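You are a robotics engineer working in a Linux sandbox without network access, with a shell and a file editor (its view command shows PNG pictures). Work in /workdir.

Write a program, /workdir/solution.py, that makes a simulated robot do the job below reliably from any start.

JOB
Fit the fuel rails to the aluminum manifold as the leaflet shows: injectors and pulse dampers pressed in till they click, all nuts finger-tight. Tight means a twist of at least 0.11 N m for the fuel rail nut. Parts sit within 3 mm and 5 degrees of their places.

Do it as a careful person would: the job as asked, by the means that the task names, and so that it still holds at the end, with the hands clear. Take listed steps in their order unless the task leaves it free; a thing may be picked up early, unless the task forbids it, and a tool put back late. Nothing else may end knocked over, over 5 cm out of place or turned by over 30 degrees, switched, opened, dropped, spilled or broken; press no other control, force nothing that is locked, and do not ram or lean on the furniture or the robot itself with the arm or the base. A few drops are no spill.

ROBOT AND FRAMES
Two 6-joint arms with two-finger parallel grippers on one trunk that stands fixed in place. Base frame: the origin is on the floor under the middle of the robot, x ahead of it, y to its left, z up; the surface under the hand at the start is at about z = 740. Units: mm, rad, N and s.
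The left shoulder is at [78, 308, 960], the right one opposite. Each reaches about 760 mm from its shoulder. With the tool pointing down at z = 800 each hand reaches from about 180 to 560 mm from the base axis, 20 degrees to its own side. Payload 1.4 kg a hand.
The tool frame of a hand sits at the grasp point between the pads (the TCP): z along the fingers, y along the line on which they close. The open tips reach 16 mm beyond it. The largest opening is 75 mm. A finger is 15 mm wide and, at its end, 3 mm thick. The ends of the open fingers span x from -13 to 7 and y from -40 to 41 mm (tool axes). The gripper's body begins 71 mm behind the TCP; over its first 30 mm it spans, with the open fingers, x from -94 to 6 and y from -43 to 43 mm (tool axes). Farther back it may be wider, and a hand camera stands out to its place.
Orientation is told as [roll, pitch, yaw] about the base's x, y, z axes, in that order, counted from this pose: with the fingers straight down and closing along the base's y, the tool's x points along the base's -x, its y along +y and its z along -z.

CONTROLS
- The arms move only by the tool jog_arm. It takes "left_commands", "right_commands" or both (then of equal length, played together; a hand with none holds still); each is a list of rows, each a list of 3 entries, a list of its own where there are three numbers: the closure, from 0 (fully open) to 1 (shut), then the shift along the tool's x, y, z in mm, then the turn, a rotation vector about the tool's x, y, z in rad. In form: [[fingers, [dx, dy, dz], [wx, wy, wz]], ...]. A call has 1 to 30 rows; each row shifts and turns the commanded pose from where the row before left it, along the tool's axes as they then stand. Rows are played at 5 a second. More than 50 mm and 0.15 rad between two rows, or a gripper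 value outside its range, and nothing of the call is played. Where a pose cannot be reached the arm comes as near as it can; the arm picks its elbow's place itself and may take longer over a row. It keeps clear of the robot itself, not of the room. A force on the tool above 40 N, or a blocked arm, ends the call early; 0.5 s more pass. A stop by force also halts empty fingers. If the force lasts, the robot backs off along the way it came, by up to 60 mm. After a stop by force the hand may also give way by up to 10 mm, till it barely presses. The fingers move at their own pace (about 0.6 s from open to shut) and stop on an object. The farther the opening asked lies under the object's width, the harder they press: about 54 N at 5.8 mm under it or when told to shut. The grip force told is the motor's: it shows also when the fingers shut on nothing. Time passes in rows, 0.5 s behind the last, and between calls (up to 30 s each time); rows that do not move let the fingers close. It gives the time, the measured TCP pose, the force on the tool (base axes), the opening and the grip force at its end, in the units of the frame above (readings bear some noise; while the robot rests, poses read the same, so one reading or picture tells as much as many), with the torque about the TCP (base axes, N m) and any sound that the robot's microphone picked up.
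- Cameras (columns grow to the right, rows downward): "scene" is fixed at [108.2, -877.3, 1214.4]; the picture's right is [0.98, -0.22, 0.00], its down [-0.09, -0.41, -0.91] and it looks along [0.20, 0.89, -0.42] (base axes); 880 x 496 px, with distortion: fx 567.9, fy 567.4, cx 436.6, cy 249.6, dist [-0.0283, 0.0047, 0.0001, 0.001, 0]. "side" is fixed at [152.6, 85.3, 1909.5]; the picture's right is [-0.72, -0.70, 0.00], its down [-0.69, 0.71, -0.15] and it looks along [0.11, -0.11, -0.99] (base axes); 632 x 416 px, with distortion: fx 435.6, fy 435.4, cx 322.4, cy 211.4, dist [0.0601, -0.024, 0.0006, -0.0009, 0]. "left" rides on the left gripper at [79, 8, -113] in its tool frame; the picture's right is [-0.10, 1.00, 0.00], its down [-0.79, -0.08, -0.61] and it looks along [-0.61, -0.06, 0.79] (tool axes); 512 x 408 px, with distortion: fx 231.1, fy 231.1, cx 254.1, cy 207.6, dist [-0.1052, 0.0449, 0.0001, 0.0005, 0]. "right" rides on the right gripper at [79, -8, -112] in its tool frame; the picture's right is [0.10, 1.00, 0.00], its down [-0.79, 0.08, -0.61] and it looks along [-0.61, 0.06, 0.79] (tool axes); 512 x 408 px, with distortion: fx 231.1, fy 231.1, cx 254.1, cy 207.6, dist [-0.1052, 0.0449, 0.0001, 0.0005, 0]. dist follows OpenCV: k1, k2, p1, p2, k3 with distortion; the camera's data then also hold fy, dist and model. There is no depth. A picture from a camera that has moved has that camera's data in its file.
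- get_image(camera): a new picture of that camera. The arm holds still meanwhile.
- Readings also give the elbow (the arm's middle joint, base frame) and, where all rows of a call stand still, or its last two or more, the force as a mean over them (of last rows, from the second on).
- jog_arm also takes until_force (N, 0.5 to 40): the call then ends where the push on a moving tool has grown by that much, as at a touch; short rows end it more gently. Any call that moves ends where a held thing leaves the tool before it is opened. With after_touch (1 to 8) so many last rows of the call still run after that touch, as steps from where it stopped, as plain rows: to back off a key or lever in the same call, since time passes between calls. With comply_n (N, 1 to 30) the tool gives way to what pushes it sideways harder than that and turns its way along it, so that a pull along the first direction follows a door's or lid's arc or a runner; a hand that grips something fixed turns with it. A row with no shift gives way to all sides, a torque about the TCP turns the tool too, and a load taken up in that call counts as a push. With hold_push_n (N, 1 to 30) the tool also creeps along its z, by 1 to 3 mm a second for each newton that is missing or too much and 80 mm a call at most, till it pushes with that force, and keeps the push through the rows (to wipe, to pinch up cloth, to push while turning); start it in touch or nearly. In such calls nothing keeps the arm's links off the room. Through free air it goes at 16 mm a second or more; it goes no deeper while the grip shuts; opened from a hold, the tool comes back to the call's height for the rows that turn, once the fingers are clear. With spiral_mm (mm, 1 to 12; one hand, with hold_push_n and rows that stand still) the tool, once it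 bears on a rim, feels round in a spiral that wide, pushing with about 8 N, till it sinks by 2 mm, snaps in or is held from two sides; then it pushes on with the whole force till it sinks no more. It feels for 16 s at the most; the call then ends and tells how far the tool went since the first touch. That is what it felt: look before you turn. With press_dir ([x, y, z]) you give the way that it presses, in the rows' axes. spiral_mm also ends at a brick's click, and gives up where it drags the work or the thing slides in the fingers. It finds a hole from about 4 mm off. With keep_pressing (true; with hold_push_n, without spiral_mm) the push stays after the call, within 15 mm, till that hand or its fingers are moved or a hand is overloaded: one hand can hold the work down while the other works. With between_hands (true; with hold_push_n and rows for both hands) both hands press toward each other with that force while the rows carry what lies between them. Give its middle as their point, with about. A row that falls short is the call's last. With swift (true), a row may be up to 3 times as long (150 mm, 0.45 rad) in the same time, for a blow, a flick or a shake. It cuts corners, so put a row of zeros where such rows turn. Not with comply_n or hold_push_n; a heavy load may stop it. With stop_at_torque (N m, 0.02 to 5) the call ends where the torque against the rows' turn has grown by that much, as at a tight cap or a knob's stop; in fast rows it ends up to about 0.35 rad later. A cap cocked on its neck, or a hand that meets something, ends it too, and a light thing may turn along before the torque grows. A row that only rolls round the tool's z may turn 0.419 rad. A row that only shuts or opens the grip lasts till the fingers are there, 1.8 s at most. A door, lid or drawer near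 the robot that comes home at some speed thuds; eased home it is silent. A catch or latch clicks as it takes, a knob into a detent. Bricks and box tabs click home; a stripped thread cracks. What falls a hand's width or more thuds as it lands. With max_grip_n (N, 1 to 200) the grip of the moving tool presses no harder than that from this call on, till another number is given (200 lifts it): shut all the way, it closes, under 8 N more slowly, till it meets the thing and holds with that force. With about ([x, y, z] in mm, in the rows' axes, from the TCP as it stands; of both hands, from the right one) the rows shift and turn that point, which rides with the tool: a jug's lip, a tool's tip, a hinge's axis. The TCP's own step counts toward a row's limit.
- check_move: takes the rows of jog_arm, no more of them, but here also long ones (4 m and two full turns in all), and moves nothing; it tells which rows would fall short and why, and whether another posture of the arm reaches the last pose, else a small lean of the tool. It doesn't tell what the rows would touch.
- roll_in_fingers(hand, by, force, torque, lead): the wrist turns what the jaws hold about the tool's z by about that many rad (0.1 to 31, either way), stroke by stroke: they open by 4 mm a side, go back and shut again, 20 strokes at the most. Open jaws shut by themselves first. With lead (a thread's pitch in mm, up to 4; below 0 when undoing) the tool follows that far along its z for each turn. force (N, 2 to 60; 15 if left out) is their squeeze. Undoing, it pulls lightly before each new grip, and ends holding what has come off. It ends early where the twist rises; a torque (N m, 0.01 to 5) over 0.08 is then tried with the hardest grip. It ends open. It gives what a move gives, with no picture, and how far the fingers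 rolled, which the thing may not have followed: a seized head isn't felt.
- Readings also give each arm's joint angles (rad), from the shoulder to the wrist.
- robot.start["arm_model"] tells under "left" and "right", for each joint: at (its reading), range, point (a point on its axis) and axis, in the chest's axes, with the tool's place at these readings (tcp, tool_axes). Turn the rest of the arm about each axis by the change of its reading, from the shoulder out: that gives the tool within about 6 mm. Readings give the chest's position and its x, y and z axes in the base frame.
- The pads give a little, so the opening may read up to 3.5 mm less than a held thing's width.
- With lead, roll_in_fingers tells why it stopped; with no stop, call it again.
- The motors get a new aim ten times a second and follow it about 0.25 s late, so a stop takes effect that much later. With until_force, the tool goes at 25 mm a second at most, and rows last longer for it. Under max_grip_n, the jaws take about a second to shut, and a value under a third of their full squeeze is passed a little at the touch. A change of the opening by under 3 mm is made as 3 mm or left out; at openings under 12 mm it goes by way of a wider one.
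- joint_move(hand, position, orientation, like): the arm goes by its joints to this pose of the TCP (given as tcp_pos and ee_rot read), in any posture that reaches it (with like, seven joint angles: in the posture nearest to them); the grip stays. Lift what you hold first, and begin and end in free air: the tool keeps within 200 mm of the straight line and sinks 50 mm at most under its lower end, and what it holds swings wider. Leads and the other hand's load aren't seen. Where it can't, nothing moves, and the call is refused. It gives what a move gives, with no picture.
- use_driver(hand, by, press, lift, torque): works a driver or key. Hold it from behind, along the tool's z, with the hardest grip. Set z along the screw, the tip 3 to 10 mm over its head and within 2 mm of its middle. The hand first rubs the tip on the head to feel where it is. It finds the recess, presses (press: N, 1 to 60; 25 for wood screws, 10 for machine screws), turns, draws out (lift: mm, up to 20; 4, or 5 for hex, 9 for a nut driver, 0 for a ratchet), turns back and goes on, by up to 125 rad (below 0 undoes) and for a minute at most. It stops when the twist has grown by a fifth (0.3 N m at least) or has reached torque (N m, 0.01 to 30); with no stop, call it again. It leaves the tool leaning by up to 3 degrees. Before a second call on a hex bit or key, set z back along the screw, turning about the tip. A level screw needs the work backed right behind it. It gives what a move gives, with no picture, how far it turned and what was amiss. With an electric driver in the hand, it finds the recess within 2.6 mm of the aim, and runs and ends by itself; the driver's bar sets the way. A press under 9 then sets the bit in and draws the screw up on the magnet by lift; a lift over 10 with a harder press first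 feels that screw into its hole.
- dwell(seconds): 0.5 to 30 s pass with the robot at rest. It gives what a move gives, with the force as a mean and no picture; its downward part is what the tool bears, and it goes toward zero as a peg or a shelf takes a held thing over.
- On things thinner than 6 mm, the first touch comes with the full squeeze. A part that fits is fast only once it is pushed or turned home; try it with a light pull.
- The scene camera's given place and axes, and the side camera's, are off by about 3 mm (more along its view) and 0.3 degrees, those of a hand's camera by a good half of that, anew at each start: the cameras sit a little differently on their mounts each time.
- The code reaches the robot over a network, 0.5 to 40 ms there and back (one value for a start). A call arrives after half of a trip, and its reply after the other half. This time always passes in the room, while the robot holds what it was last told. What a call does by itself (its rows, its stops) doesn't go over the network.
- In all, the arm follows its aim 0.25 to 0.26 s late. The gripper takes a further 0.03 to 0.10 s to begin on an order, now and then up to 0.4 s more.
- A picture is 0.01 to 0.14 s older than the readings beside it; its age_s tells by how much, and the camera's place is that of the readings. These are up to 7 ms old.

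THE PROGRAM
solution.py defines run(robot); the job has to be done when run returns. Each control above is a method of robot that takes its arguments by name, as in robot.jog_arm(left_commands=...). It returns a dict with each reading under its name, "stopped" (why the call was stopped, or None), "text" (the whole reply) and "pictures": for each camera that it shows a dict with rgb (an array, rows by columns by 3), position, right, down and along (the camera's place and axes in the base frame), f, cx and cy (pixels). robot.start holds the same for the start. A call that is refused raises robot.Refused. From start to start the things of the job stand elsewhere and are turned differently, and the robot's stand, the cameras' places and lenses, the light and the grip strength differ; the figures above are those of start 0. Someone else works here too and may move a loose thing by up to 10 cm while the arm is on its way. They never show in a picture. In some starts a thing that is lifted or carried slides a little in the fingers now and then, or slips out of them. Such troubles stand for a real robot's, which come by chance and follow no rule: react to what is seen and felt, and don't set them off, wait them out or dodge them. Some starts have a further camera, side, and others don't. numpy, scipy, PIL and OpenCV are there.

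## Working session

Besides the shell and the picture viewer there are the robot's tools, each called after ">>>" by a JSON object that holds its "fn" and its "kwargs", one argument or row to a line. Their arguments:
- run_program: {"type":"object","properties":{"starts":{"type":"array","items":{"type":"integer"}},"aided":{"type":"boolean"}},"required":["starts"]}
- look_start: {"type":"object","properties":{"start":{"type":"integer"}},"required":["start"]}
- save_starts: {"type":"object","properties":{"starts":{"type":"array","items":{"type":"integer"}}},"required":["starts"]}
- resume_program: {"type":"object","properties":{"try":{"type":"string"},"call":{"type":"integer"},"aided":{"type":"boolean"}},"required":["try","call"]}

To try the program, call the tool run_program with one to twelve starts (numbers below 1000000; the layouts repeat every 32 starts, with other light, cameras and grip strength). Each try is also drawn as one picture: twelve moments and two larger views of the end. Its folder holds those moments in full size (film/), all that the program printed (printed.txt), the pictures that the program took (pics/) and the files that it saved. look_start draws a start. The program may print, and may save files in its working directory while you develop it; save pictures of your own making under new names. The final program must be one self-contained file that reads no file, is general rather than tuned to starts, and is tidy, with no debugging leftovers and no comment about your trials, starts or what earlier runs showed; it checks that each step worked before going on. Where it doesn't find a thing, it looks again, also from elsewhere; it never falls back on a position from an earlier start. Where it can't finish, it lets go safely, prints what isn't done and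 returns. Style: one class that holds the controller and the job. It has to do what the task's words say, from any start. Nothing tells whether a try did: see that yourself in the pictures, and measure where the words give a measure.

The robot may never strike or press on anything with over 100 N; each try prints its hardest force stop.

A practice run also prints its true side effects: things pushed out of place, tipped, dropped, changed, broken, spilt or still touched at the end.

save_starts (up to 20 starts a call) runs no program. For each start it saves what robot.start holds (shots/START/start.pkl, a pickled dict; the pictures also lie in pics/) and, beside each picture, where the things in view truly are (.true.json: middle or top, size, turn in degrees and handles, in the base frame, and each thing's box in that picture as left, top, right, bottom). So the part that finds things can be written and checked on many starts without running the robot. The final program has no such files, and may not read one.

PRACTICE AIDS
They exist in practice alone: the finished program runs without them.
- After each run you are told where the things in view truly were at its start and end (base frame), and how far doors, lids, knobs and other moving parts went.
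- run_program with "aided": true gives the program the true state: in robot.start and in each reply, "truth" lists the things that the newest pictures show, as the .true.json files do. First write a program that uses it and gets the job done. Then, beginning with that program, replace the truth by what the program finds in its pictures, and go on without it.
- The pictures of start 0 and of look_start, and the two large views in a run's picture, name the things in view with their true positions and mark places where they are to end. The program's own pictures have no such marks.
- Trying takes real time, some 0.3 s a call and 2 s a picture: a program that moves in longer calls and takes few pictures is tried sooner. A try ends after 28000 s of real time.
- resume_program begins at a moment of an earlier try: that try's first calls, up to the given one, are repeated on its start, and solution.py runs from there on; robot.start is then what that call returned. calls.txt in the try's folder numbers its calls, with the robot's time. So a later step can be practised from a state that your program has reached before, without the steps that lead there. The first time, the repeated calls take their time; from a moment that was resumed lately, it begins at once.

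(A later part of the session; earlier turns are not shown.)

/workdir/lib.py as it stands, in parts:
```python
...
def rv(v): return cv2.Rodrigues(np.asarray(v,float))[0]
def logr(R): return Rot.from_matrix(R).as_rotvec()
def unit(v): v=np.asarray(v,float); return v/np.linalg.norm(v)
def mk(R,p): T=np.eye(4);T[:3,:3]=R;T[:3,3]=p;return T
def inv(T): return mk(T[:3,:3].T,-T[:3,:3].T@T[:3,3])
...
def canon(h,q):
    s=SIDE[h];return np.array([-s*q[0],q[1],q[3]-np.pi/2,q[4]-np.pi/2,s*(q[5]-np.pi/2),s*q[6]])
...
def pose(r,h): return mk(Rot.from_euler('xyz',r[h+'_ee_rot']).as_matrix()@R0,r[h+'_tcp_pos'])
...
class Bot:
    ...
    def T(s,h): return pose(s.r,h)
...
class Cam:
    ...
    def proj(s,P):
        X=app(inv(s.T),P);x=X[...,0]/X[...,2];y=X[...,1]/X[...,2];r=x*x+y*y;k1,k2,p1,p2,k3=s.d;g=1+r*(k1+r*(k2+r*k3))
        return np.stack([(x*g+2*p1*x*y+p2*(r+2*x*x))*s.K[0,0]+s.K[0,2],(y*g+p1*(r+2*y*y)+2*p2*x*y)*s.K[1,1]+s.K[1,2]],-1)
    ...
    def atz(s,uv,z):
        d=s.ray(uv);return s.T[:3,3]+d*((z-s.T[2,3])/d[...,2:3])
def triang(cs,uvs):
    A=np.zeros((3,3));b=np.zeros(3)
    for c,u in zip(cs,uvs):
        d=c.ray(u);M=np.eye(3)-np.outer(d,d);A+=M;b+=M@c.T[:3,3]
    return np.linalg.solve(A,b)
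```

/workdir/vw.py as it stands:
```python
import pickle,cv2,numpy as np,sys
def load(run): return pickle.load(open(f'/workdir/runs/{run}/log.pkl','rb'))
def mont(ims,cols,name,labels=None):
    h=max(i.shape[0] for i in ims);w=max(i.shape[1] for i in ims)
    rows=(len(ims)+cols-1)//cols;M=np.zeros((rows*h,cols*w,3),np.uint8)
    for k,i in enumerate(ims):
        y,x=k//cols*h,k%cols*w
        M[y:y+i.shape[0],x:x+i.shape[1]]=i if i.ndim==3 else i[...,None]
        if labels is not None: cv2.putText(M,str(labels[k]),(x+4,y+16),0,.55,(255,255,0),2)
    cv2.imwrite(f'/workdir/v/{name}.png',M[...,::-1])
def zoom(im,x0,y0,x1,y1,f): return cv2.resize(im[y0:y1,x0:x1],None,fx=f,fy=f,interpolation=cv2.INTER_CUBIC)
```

View /workdir/v/b.png

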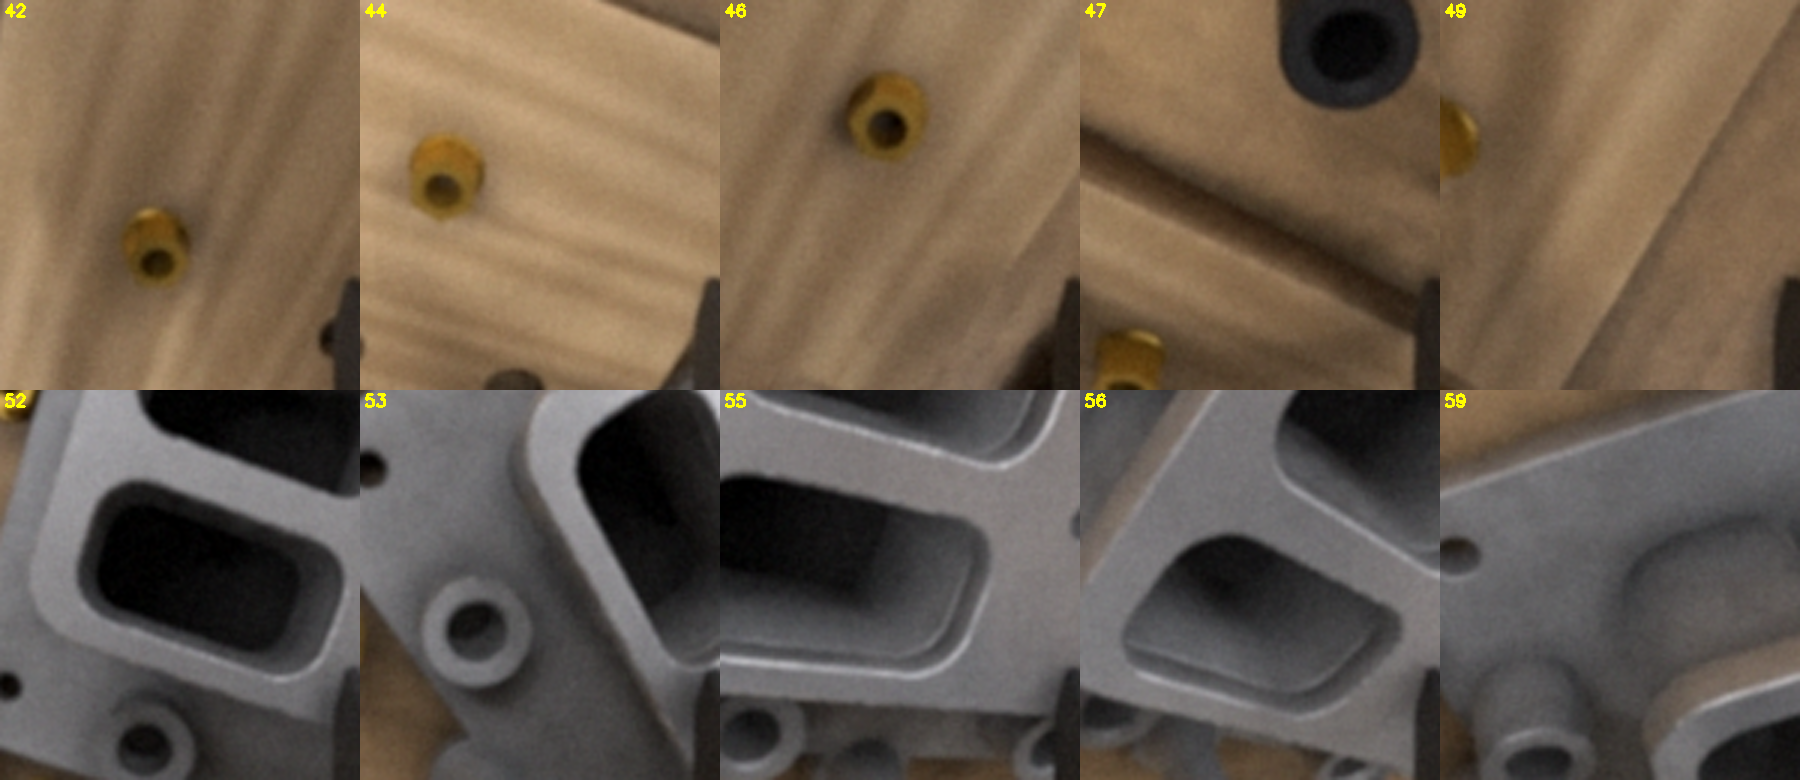

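View /workdir/v/a.png

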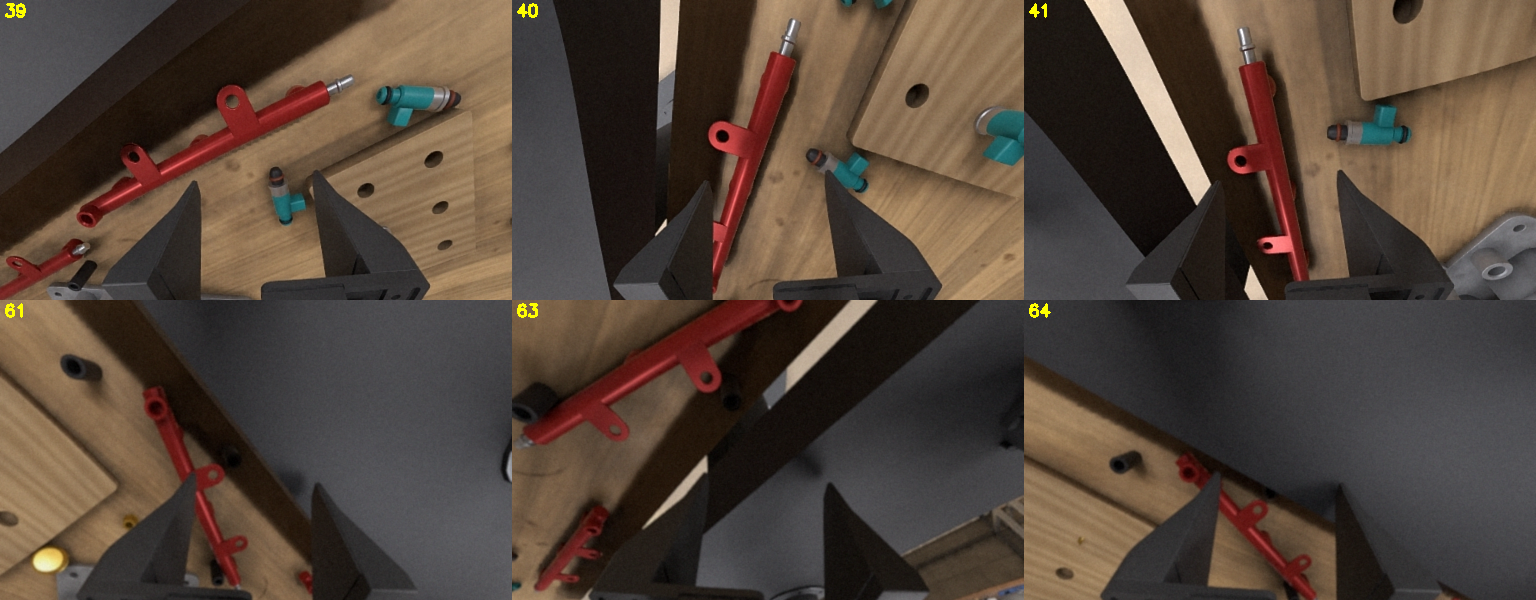

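```bash
cd /workdir; python3 -c "
from vw import *
from lib import *
L=load('006_start0')
for i in list(range(37,65)):
    l=L[i];h=l['cam'];T=pose(l['r'],h);C=l['cmd'][h]
    print(i,h,C[:3,3],T[:3,3]-C[:3,3],np.degrees(logr(T[:3,:3]@C[:3,:3].T)),canon(h,l['r'][h+'_joint angles']))
for i in (47,48): print([x for x in L[i]['r']['text'].split('\n') if not x.startswith(('left_','chest','right_'))])
"
```

```text
37 left [371.68 485.82 789.59] [-4.88 -0.12 -6.09] [ 0.08  1.86 -0.46] [ 0.66  0.35  0.84 -1.76 -0.07  0.71]
38 left [361.39 484.23 782.91] [-1.79 16.87  8.19] [3.63 0.42 0.93] [ 0.75  0.33  1.   -1.96 -0.09  1.48]
39 left [243.87 224.29 820.  ] [ 2.13 -1.39  3.8 ] [-0.79  0.19  1.29] [-0.38  0.11  0.81 -0.92 -0.01  0.01]
40 left [235.57 216.07 820.  ] [-0.27  0.33 -1.2 ] [-0.16  1.11  2.04] [-0.56  0.08  0.87 -0.93 -0.01 -0.59]
41 left [225.28 215.76 820.  ] [ 1.22  1.74 -0.6 ] [ 0.12  1.33 11.03] [-0.65 -0.01  0.96 -0.93 -0.01 -1.04]
42 right [ 320.14 -260.96  791.  ] [ 1.56 -0.14  3.5 ] [-0.23 -0.65  1.86] [-0.02  0.26  0.78 -1.05 -0.01 -1.45]
43 right [ 330.99 -255.01  791.  ] [ 0.11 -2.39  1.1 ] [-0.16 -0.67 -1.35] [ 0.05  0.38  0.61 -1.   -0.   -0.72]
44 right [ 333.68 -242.94  791.  ] [-0.78 -0.86  1.  ] [ 0.04 -0.81 -1.58] [ 0.2   0.43  0.53 -0.98 -0.   -0.02]
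45 right [ 326.39 -232.95  791.  ] [-1.59 -1.75 -5.  ] [-0.38  1.28 -1.59] [ 0.34  0.43  0.58 -0.98 -0.    0.68]
46 right [ 314.07 -231.83  791.  ] [-2.67 -3.47 -3.6 ] [-0.42  1.25 -1.52] [ 0.42  0.29  0.78 -1.04  0.    1.46]
47 right [ 320.47 -260.89  789.91] [-32.97   8.29 -26.31] [-43.4    0.2  100.78] [ 0.19  0.21  1.02 -1.48  0.08  0.22]
48 right [ 329.3  -255.36  796.59] [-53.1    6.96 -33.99] [-42.61   1.86  97.58] [ 0.36  0.15  1.13 -1.54  0.02  0.84]
49 right [ 331.12 -243.47  799.47] [-50.82   2.47 -34.17] [-37.68   0.74  85.91] [ 0.43  0.09  1.26 -1.67  0.03  1.42]
50 right [ 324.7  -233.3   796.59] [-44.6   -8.1  -31.39] [-17.58  10.54  43.48] [ 0.43  0.09  1.26 -1.67  0.03  1.43]
51 right [ 314.4  -231.76  789.91] [-34.3   -9.74 -24.71] [ 2.83 18.19 -0.3 ] [ 0.43  0.09  1.26 -1.67  0.03  1.43]
52 right [ 462.96 -129.5   810.  ] [-60.46  -7.6    4.7 ] [ 7.77 24.94  1.35] [ 0.28  1.09 -0.57 -0.13  0.24 -0.58]
53 right [ 462.67 -117.82  810.  ] [-39.27 -21.08  -4.3 ] [ 5.09 20.2  -2.98] [ 0.34  1.15 -0.72 -0.13  0.21  0.07]
54 right [ 454.09 -109.89  810.  ] [-14.09 -10.91  -8.  ] [ 4.54 13.05 -2.09] [ 0.44  1.04 -0.56 -0.3   0.17  0.76]
55 right [ 461.79 -130.02  815.01] [-51.09   8.32 -21.81] [ 9.96 21.91  5.77] [ 0.26  0.66  0.23 -1.05  0.36 -0.64]
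56 right [ 460.99 -118.57  817.19] [-39.59  16.77 -22.99] [14.7  22.55 -5.5 ] [ 0.35  0.67  0.17 -1.1   0.35 -0.16]
57 right [ 452.92 -110.42  815.01] [-26.82  30.82 -11.31] [18.68 20.63 -6.29] [ 0.45  0.59  0.24 -1.19  0.35  0.48]
58 right [ 521.34 -257.64  805.01] [-95.74 132.44 -28.01] [ 8.44 13.83 28.16] [ 0.27  0.67  0.26 -1.18  0.3  -0.55]
59 right [ 524.08 -246.49  807.19] [-96.08 118.29 -35.29] [ 9.09 17.35 13.19] [ 0.34  0.69  0.2  -1.14  0.21 -0.08]
60 right [ 518.88 -236.26  805.01] [-66.68 111.56 -39.51] [14.03 12.76  5.02] [ 0.4   0.67  0.27 -1.31  0.19  0.5 ]
61 right [ 272.58 -161.83  825.  ] [-91.48  16.43  50.5 ] [ 2.71 20.   16.54] [ 0.74  0.22  0.53 -0.49  0.23  0.15]
62 right [ 274.63 -173.33  825.  ] [-93.13  31.63  46.4 ] [ 9.93 17.58 54.48] [ 0.73  0.23  0.54 -0.52  0.23  0.04]
63 right [ 262.9  -155.28  825.  ] [-99.4   15.68  49.5 ] [ 9.46 17.44 51.36] [ 0.97 -0.01  0.7  -0.51  0.28  1.34]
64 right [ 269.04 -181.97  825.  ] [-104.94   17.87   47.8 ] [15.45 17.01 80.88] [ 0.66  0.16  0.65 -0.52  0.23 -0.12]
['clock: 140.6', "right hand out of reach, approached as far as the arm can: row 12 (row 12: the arm would meet the robot's body; short by 1.0 mm and 0.07 rad)", "right joints allow a turn about the tool's z of: [0.0, -1.745]"]
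['clock: 142.8', "right joints allow a turn about the tool's z of: [0.524, -0.698]"]
```

View /workdir/runs/006_start0/film.png

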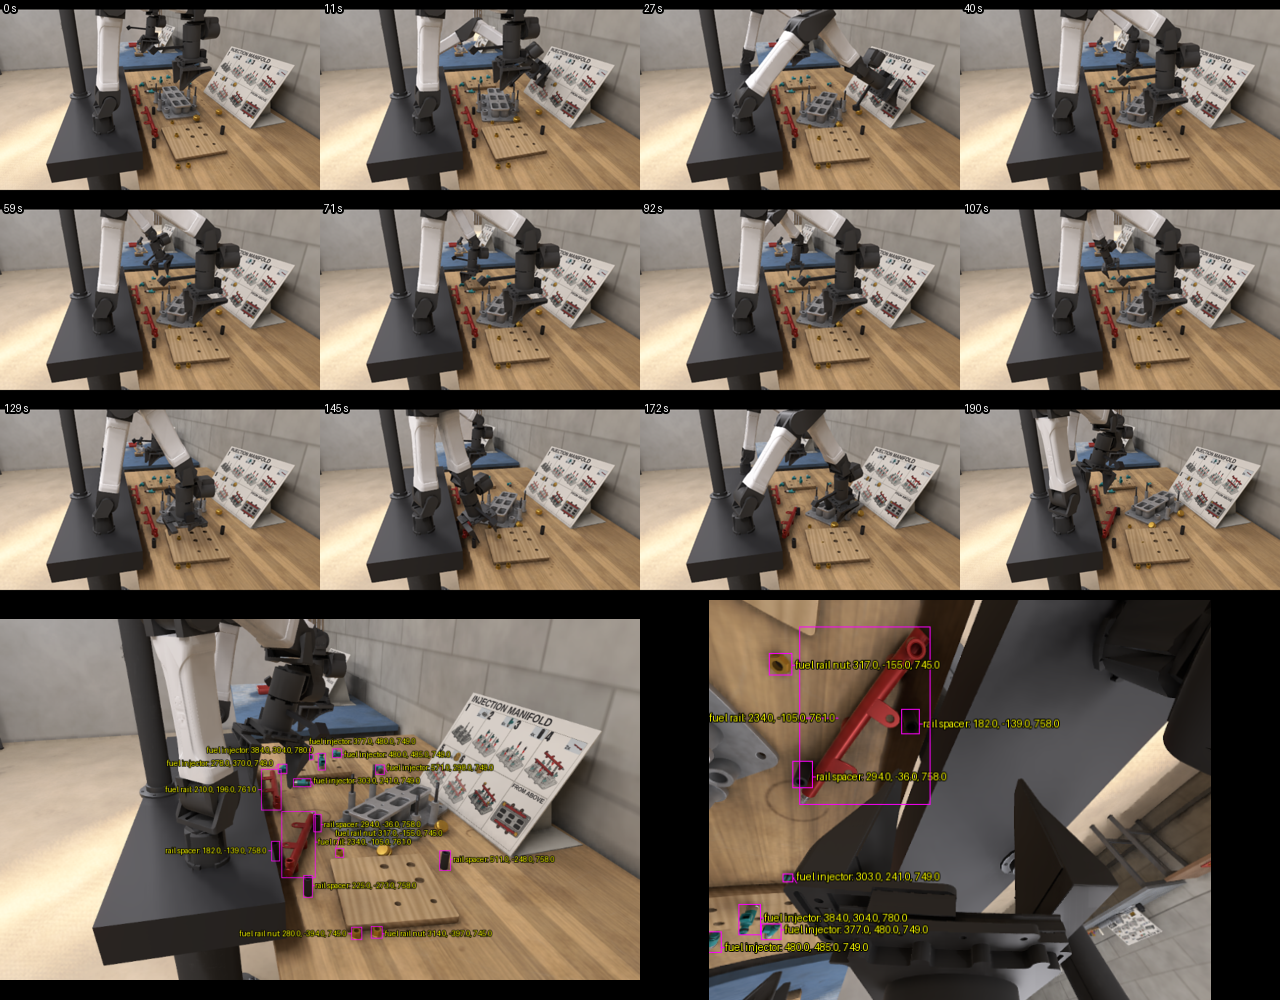

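```bash
cd /workdir; cat >> vw.py <<'E'
def grid(im,f=2,x0=0,y0=0,x1=512,y1=260,step=20):
    z=zoom(im,x0,y0,x1,y1,f).copy()
    for x in range((x0+step-1)//step*step,x1,step):
        for y in range((y0+step-1)//step*step,y1,step):
            cv2.circle(z,(int((x-x0+.5)*f),int((y-y0+.5)*f)),1,(255,255,0),-1)
        if x%(2*step)==0: cv2.putText(z,str(x),(int((x-x0)*f)-10,10),0,.35,(255,255,0),1)
    for y in range((y0+step-1)//step*step,y1,step):
        if y%(2*step)==0: cv2.putText(z,str(y),(0,int((y-y0)*f)+4),0,.35,(255,255,0),1)
    return z
E
python3 -c "
from vw import *
L=load('005_start0')
mont([zoom(L[i]['pic']['rgb'],0,0,450,300,2) for i in (7,9,14,15)],2,'a')
"
```

```text
(no output)
```

View /workdir/v/a.png

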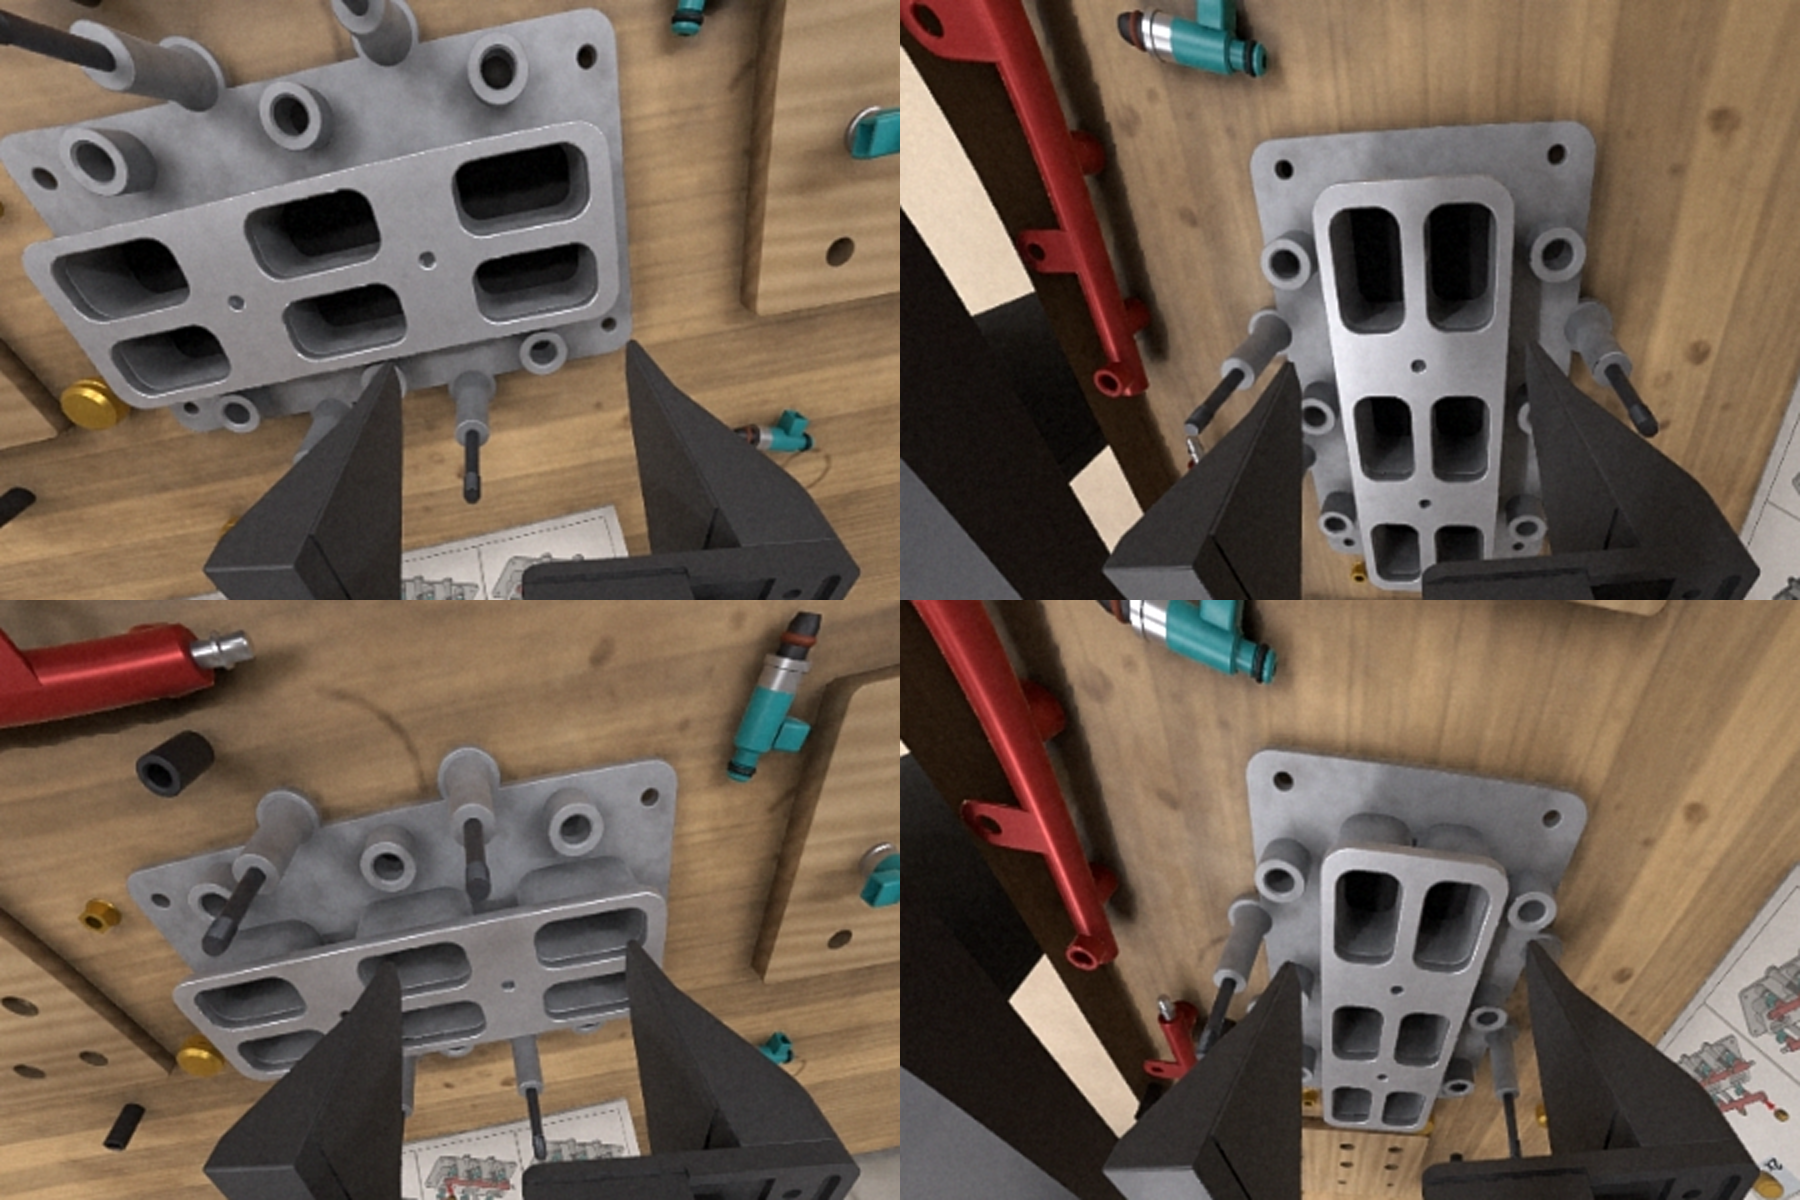

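```bash
cd /workdir; cat > ba0.py <<'E'
from lib import *
from vw import *
from scipy.optimize import least_squares
L=load('005_start0')
obs={7:{'H-+':(586,56),'H--':(44,177),'H++':(608,324),'H+-':(191,408),'B-+':(497,66),'B-0':(290,115),'B--':(93,161),'B++':(543,353),'B+-':(233,413),'F+':(428,260),'F-':(236,302),'S++':(473,496),'P++':(472,433),'P--':(108,56)},
9:{'H-+':(1284,169),'H++':(1556,154),'H--':(1349,542),'H+-':(1518,546),'B-+':(1285,263),'B++':(1556,253),'B-0':(1314,415),'B--':(1335,523),'B+-':(1525,526),'F+':(1418,366),'F-':(1424,503),'S-+':(1192,424),'S++':(1649,427),'P-+':(1239,372),'P++':(1613,366)},
14:{'H-+':(649,796),'H--':(160,900),'B-+':(576,826),'B-0':(387,866),'F+':(508,986),'S-+':(479,888),'S--':(214,944),'P-+':(473,825),'P--':(253,873),'S++':(540,1153),'P++':(532,1088)},
15:{'H-+':(1283,781),'H++':(1551,818),'B-+':(1279,879),'B++':(1532,911),'B+0':(1486,1019),'B+-':(1457,1087),'F+':(1397,990),'F-':(1383,1077),'P-+':(1231,981),'P++':(1510,1090)}}
ids=list(obs);C={i:Cam(L[i]['pic']) for i in ids}
O={i:{k:(np.array([v[0]%900,v[1]%600])+.5)/2-.5 for k,v in obs[i].items()} for i in ids}
names=sorted(k for k in set(k for i in ids for k in O[i]) if sum(k in O[i] for i in ids)>1)
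X0=np.array([triang([C[i] for i in ids if k in O[i]],[O[i][k] for i in ids if k in O[i]]) for k in names])
T0={i:C[i].T.copy() for i in ids}
def res(x):
    X=x[:X0.size].reshape(-1,3);r=[]
    for j,i in enumerate(ids):
        d=x[X0.size+6*j:][:6];C[i].T=T0[i]@mk(rv(d[:3]),d[3:])
        r+=[d[:3]/.05,d[3:]/6]
        for k in O[i]:
            if k in names: r.append((C[i].proj(X[names.index(k)])-O[i][k])/.4)
    return np.concatenate(r)
s=least_squares(res,np.r_[X0.ravel(),np.zeros(24)]);print(np.sqrt(np.mean(s.fun**2)))
X=dict(zip(names,s.x[:X0.size].reshape(-1,3)));print(s.x[X0.size:].reshape(4,6)*[57,57,57,1,1,1])
H=np.array([X[k] for k in ('H++','H+-','H-+','H--')]);c=H.mean(0);ey=unit(H[0]+H[2]-H[1]-H[3]);ex=H[0]+H[1]-H[2]-H[3];ez=unit(np.cross(ex,ey));ex=np.cross(ey,ez)
print(c,ex,ez)
for k in names: print(k,np.array([ex,ey,ez])@(X[k]-c))
M=mk(np.array([ex,ey,ez]).T,c)
c7=C[7];c7.T=inv(M)@c7.T;zf=np.mean([(ez@(X[k]-c)) for k in('F+','F-')])
def at(u,z): return c7.atz((np.array(u)+.5)/2-.5,z)
print('flange',[at(u,zf) for u in [(520,128),(300,176),(607,200),(66,320),(300,377),(520,329)]])
print('port-+',[at(u,zf) for u in [(520,145),(586,185),(520,228),(455,200)]])
print('port++',[at(u,zf) for u in [(535,249),(597,275),(540,311),(476,290)]])
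print('port-0',[at(u,zf) for u in [(310,194),(378,225),(320,272),(250,240)]])
print('plate',[at(u,0) for u in [(450,38),(620,100),(430,388),(12,185)]])
E
python3 ba0.py
```

```text
4.190741635473862
[[  5.3    2.02  -0.33  11.74   8.62  -3.21]
 [  4.32   2.7   -0.84 -27.42  15.71  -2.98]
 [ -6.95   8.76   0.58   1.17  -3.62   6.  ]
 [ -5.16  -9.48  -7.71  17.4   -8.78  12.23]]
[387.1   75.29 815.32] [1.   0.08 0.03] [-0.04  0.12  0.99]
B++ [53.15 62.12  9.16]
B+- [ 44.91 -64.49  23.06]
B-+ [-51.95  61.81  15.13]
B-- [-50.83 -83.3   -4.16]
B-0 [-49.77  -8.04  12.5 ]
F+ [ 1.42 26.26 36.67]
F- [  0.1  -36.02  41.55]
H++ [51.45 97.12 -1.72]
H+- [ 47.58 -94.36   1.72]
H-+ [-51.45  96.41   1.72]
H-- [-47.58 -99.17  -1.72]
P++ [55.71 29.78 66.65]
P-+ [-72.83  21.98  36.45]
P-- [-67.9  -47.56  26.82]
S++ [58.03 25.57 93.61]
S-+ [-76.87  18.07  68.78]
flange [array([-30.8 ,  62.61,  39.11]), array([-29.9 ,  -4.57,  39.11]), array([-5.76, 87.81, 39.11]), array([ -4.92, -91.32,  39.11]), array([ 31.29, -27.28,  39.11]), array([31.58, 52.5 , 39.11])]
port-+ [array([-26.22,  61.86,  39.11]), array([-11.44,  81.23,  39.11]), array([-2.18, 57.96, 39.11]), array([-14.33,  39.1 ,  39.11])]
port++ [array([ 5.34, 61.87, 39.11]), array([18.05, 82.22, 39.11]), array([26.61, 60.54, 39.11]), array([14.77, 39.92, 39.11])]
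port-0 [array([-24.57,  -3.39,  39.11]), array([-11.8 ,  13.92,  39.11]), array([-1.77, -8.14, 39.11]), array([-15.77, -25.66,  39.11])]
plate [array([-64.32,  49.93,   0.  ]), array([-36.58, 109.38,   0.  ]), array([63.54, 11.67,  0.  ]), array([ -46.47, -110.12,    0.  ])]
```

```bash
cd /workdir; sed -i 's/^s=least_squares(res,np.r_\[X0.ravel(),np.zeros(24)\])/s=least_squares(res,np.r_[X0.ravel(),np.zeros(24)],x_scale="jac",loss="soft_l1",max_nfev=300);res(s.x)/' ba0.py; cat >> ba0.py <<'E'
res(s.x)
for i in ids: print(i,{k:np.round(C[i].proj(X[k])-O[i][k],1).tolist() for k in O[i] if k in X})
E
python3 ba0.py
```

```text
9.21568137584729
[[ 1.52 -0.29  0.43  1.24  3.97 -4.11]
 [ 0.41 -0.52 -0.14  0.85  1.74 -3.51]
 [-1.03  1.54  1.    0.33 -3.39  2.9 ]
 [-0.41 -1.21 -1.06 -2.5  -2.63  4.59]]
[403.83  35.66 764.77] [1.   0.05 0.05] [-0.05  0.09  1.  ]
B++ [64.98 86.12 20.17]
B+- [ 63.7  -90.21  18.64]
B-+ [-65.21  85.73  19.57]
B-- [-64.05 -90.14  18.36]
B-0 [-64.19  -2.5   19.36]
F+ [ 0.58 41.56 45.96]
F- [  0.3  -44.95  45.35]
H++ [ 64.67 127.23  -0.58]
H+- [  63.55 -126.34    0.58]
H-+ [-64.67 127.     0.58]
H-- [ -63.55 -127.88   -0.58]
P++ [83.95 42.87 55.73]
P-+ [-87.86  40.88  48.89]
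P-- [-87.23 -47.21  46.07]
S++ [88.07 41.   98.  ]
S-+ [-89.18  40.19  95.13]
flange [array([-41.06,  88.23,  45.66]), array([-41.01,   1.25,  45.66]), array([ -9.07, 119.6 ,  45.66]), array([  -8.33, -120.8 ,   45.66]), array([ 40.73, -31.72,  45.66]), array([39.51, 74.9 , 45.66])]
port-+ [array([-35.26,  87.27,  45.66]), array([-16.3 , 111.44,  45.66]), array([-4.52, 82.17, 45.66]), array([-20.27,  58.16,  45.66])]
port++ [array([ 5.18, 87.08, 45.66]), array([ 21.43, 112.69,  45.66]), array([32.85, 85.26, 45.66]), array([17.61, 58.83, 45.66])]
port-0 [array([-34.03,   2.67,  45.66]), array([-17.14,  25.3 ,  45.66]), array([-3.98, -4.39, 45.66]), array([-22.67, -27.68,  45.66])]
plate [array([-80.97,  69.03,   0.  ]), array([-45.44, 141.51,   0.  ]), array([82.6 , 18.09,  0.  ]), array([ -62.56, -142.69,    0.  ])]
7 {'H-+': [-0.1, 0.3], 'H--': [0.1, 0.0], 'H++': [-0.2, -0.0], 'H+-': [-0.1, 0.3], 'B-+': [0.3, 0.0], 'B-0': [0.1, -0.1], 'B--': [0.1, -0.2], 'B++': [0.1, -0.4], 'B+-': [0.1, -0.3], 'F+': [-0.2, -0.1], 'F-': [0.0, -0.1], 'S++': [-0.1, 0.3], 'P++': [0.5, -0.0], 'P--': [-0.5, 0.2]}
9 {'H-+': [-0.1, -0.0], 'H++': [-0.0, -0.3], 'H--': [-0.2, -0.2], 'H+-': [-0.2, -0.3], 'B-+': [-0.1, -0.1], 'B++': [0.6, 0.0], 'B-0': [0.2, 0.4], 'B--': [0.4, 0.3], 'B+-': [-0.0, 1.0], 'F+': [0.4, -0.3], 'F-': [0.4, 0.0], 'S-+': [-0.0, -0.1], 'S++': [-0.2, -0.2], 'P-+': [-0.1, 0.0], 'P++': [-3.4, 2.4]}
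14 {'H-+': [0.3, -0.4], 'H--': [-0.2, 0.2], 'B-+': [-0.4, 0.0], 'B-0': [0.1, -0.1], 'F+': [0.1, -0.1], 'S-+': [-0.0, 0.0], 'P-+': [-0.2, 0.4], 'P--': [1.2, -0.3], 'S++': [0.0, 0.0], 'P++': [-0.2, 0.4]}
15 {'H-+': [0.1, 0.2], 'H++': [0.1, 0.1], 'B-+': [-0.1, 0.1], 'B++': [-0.2, 0.1], 'B+-': [0.2, -0.1], 'F+': [-0.1, 0.7], 'F-': [-0.4, 0.0], 'P-+': [-0.2, -1.3], 'P++': [19.4, -35.0]}
```

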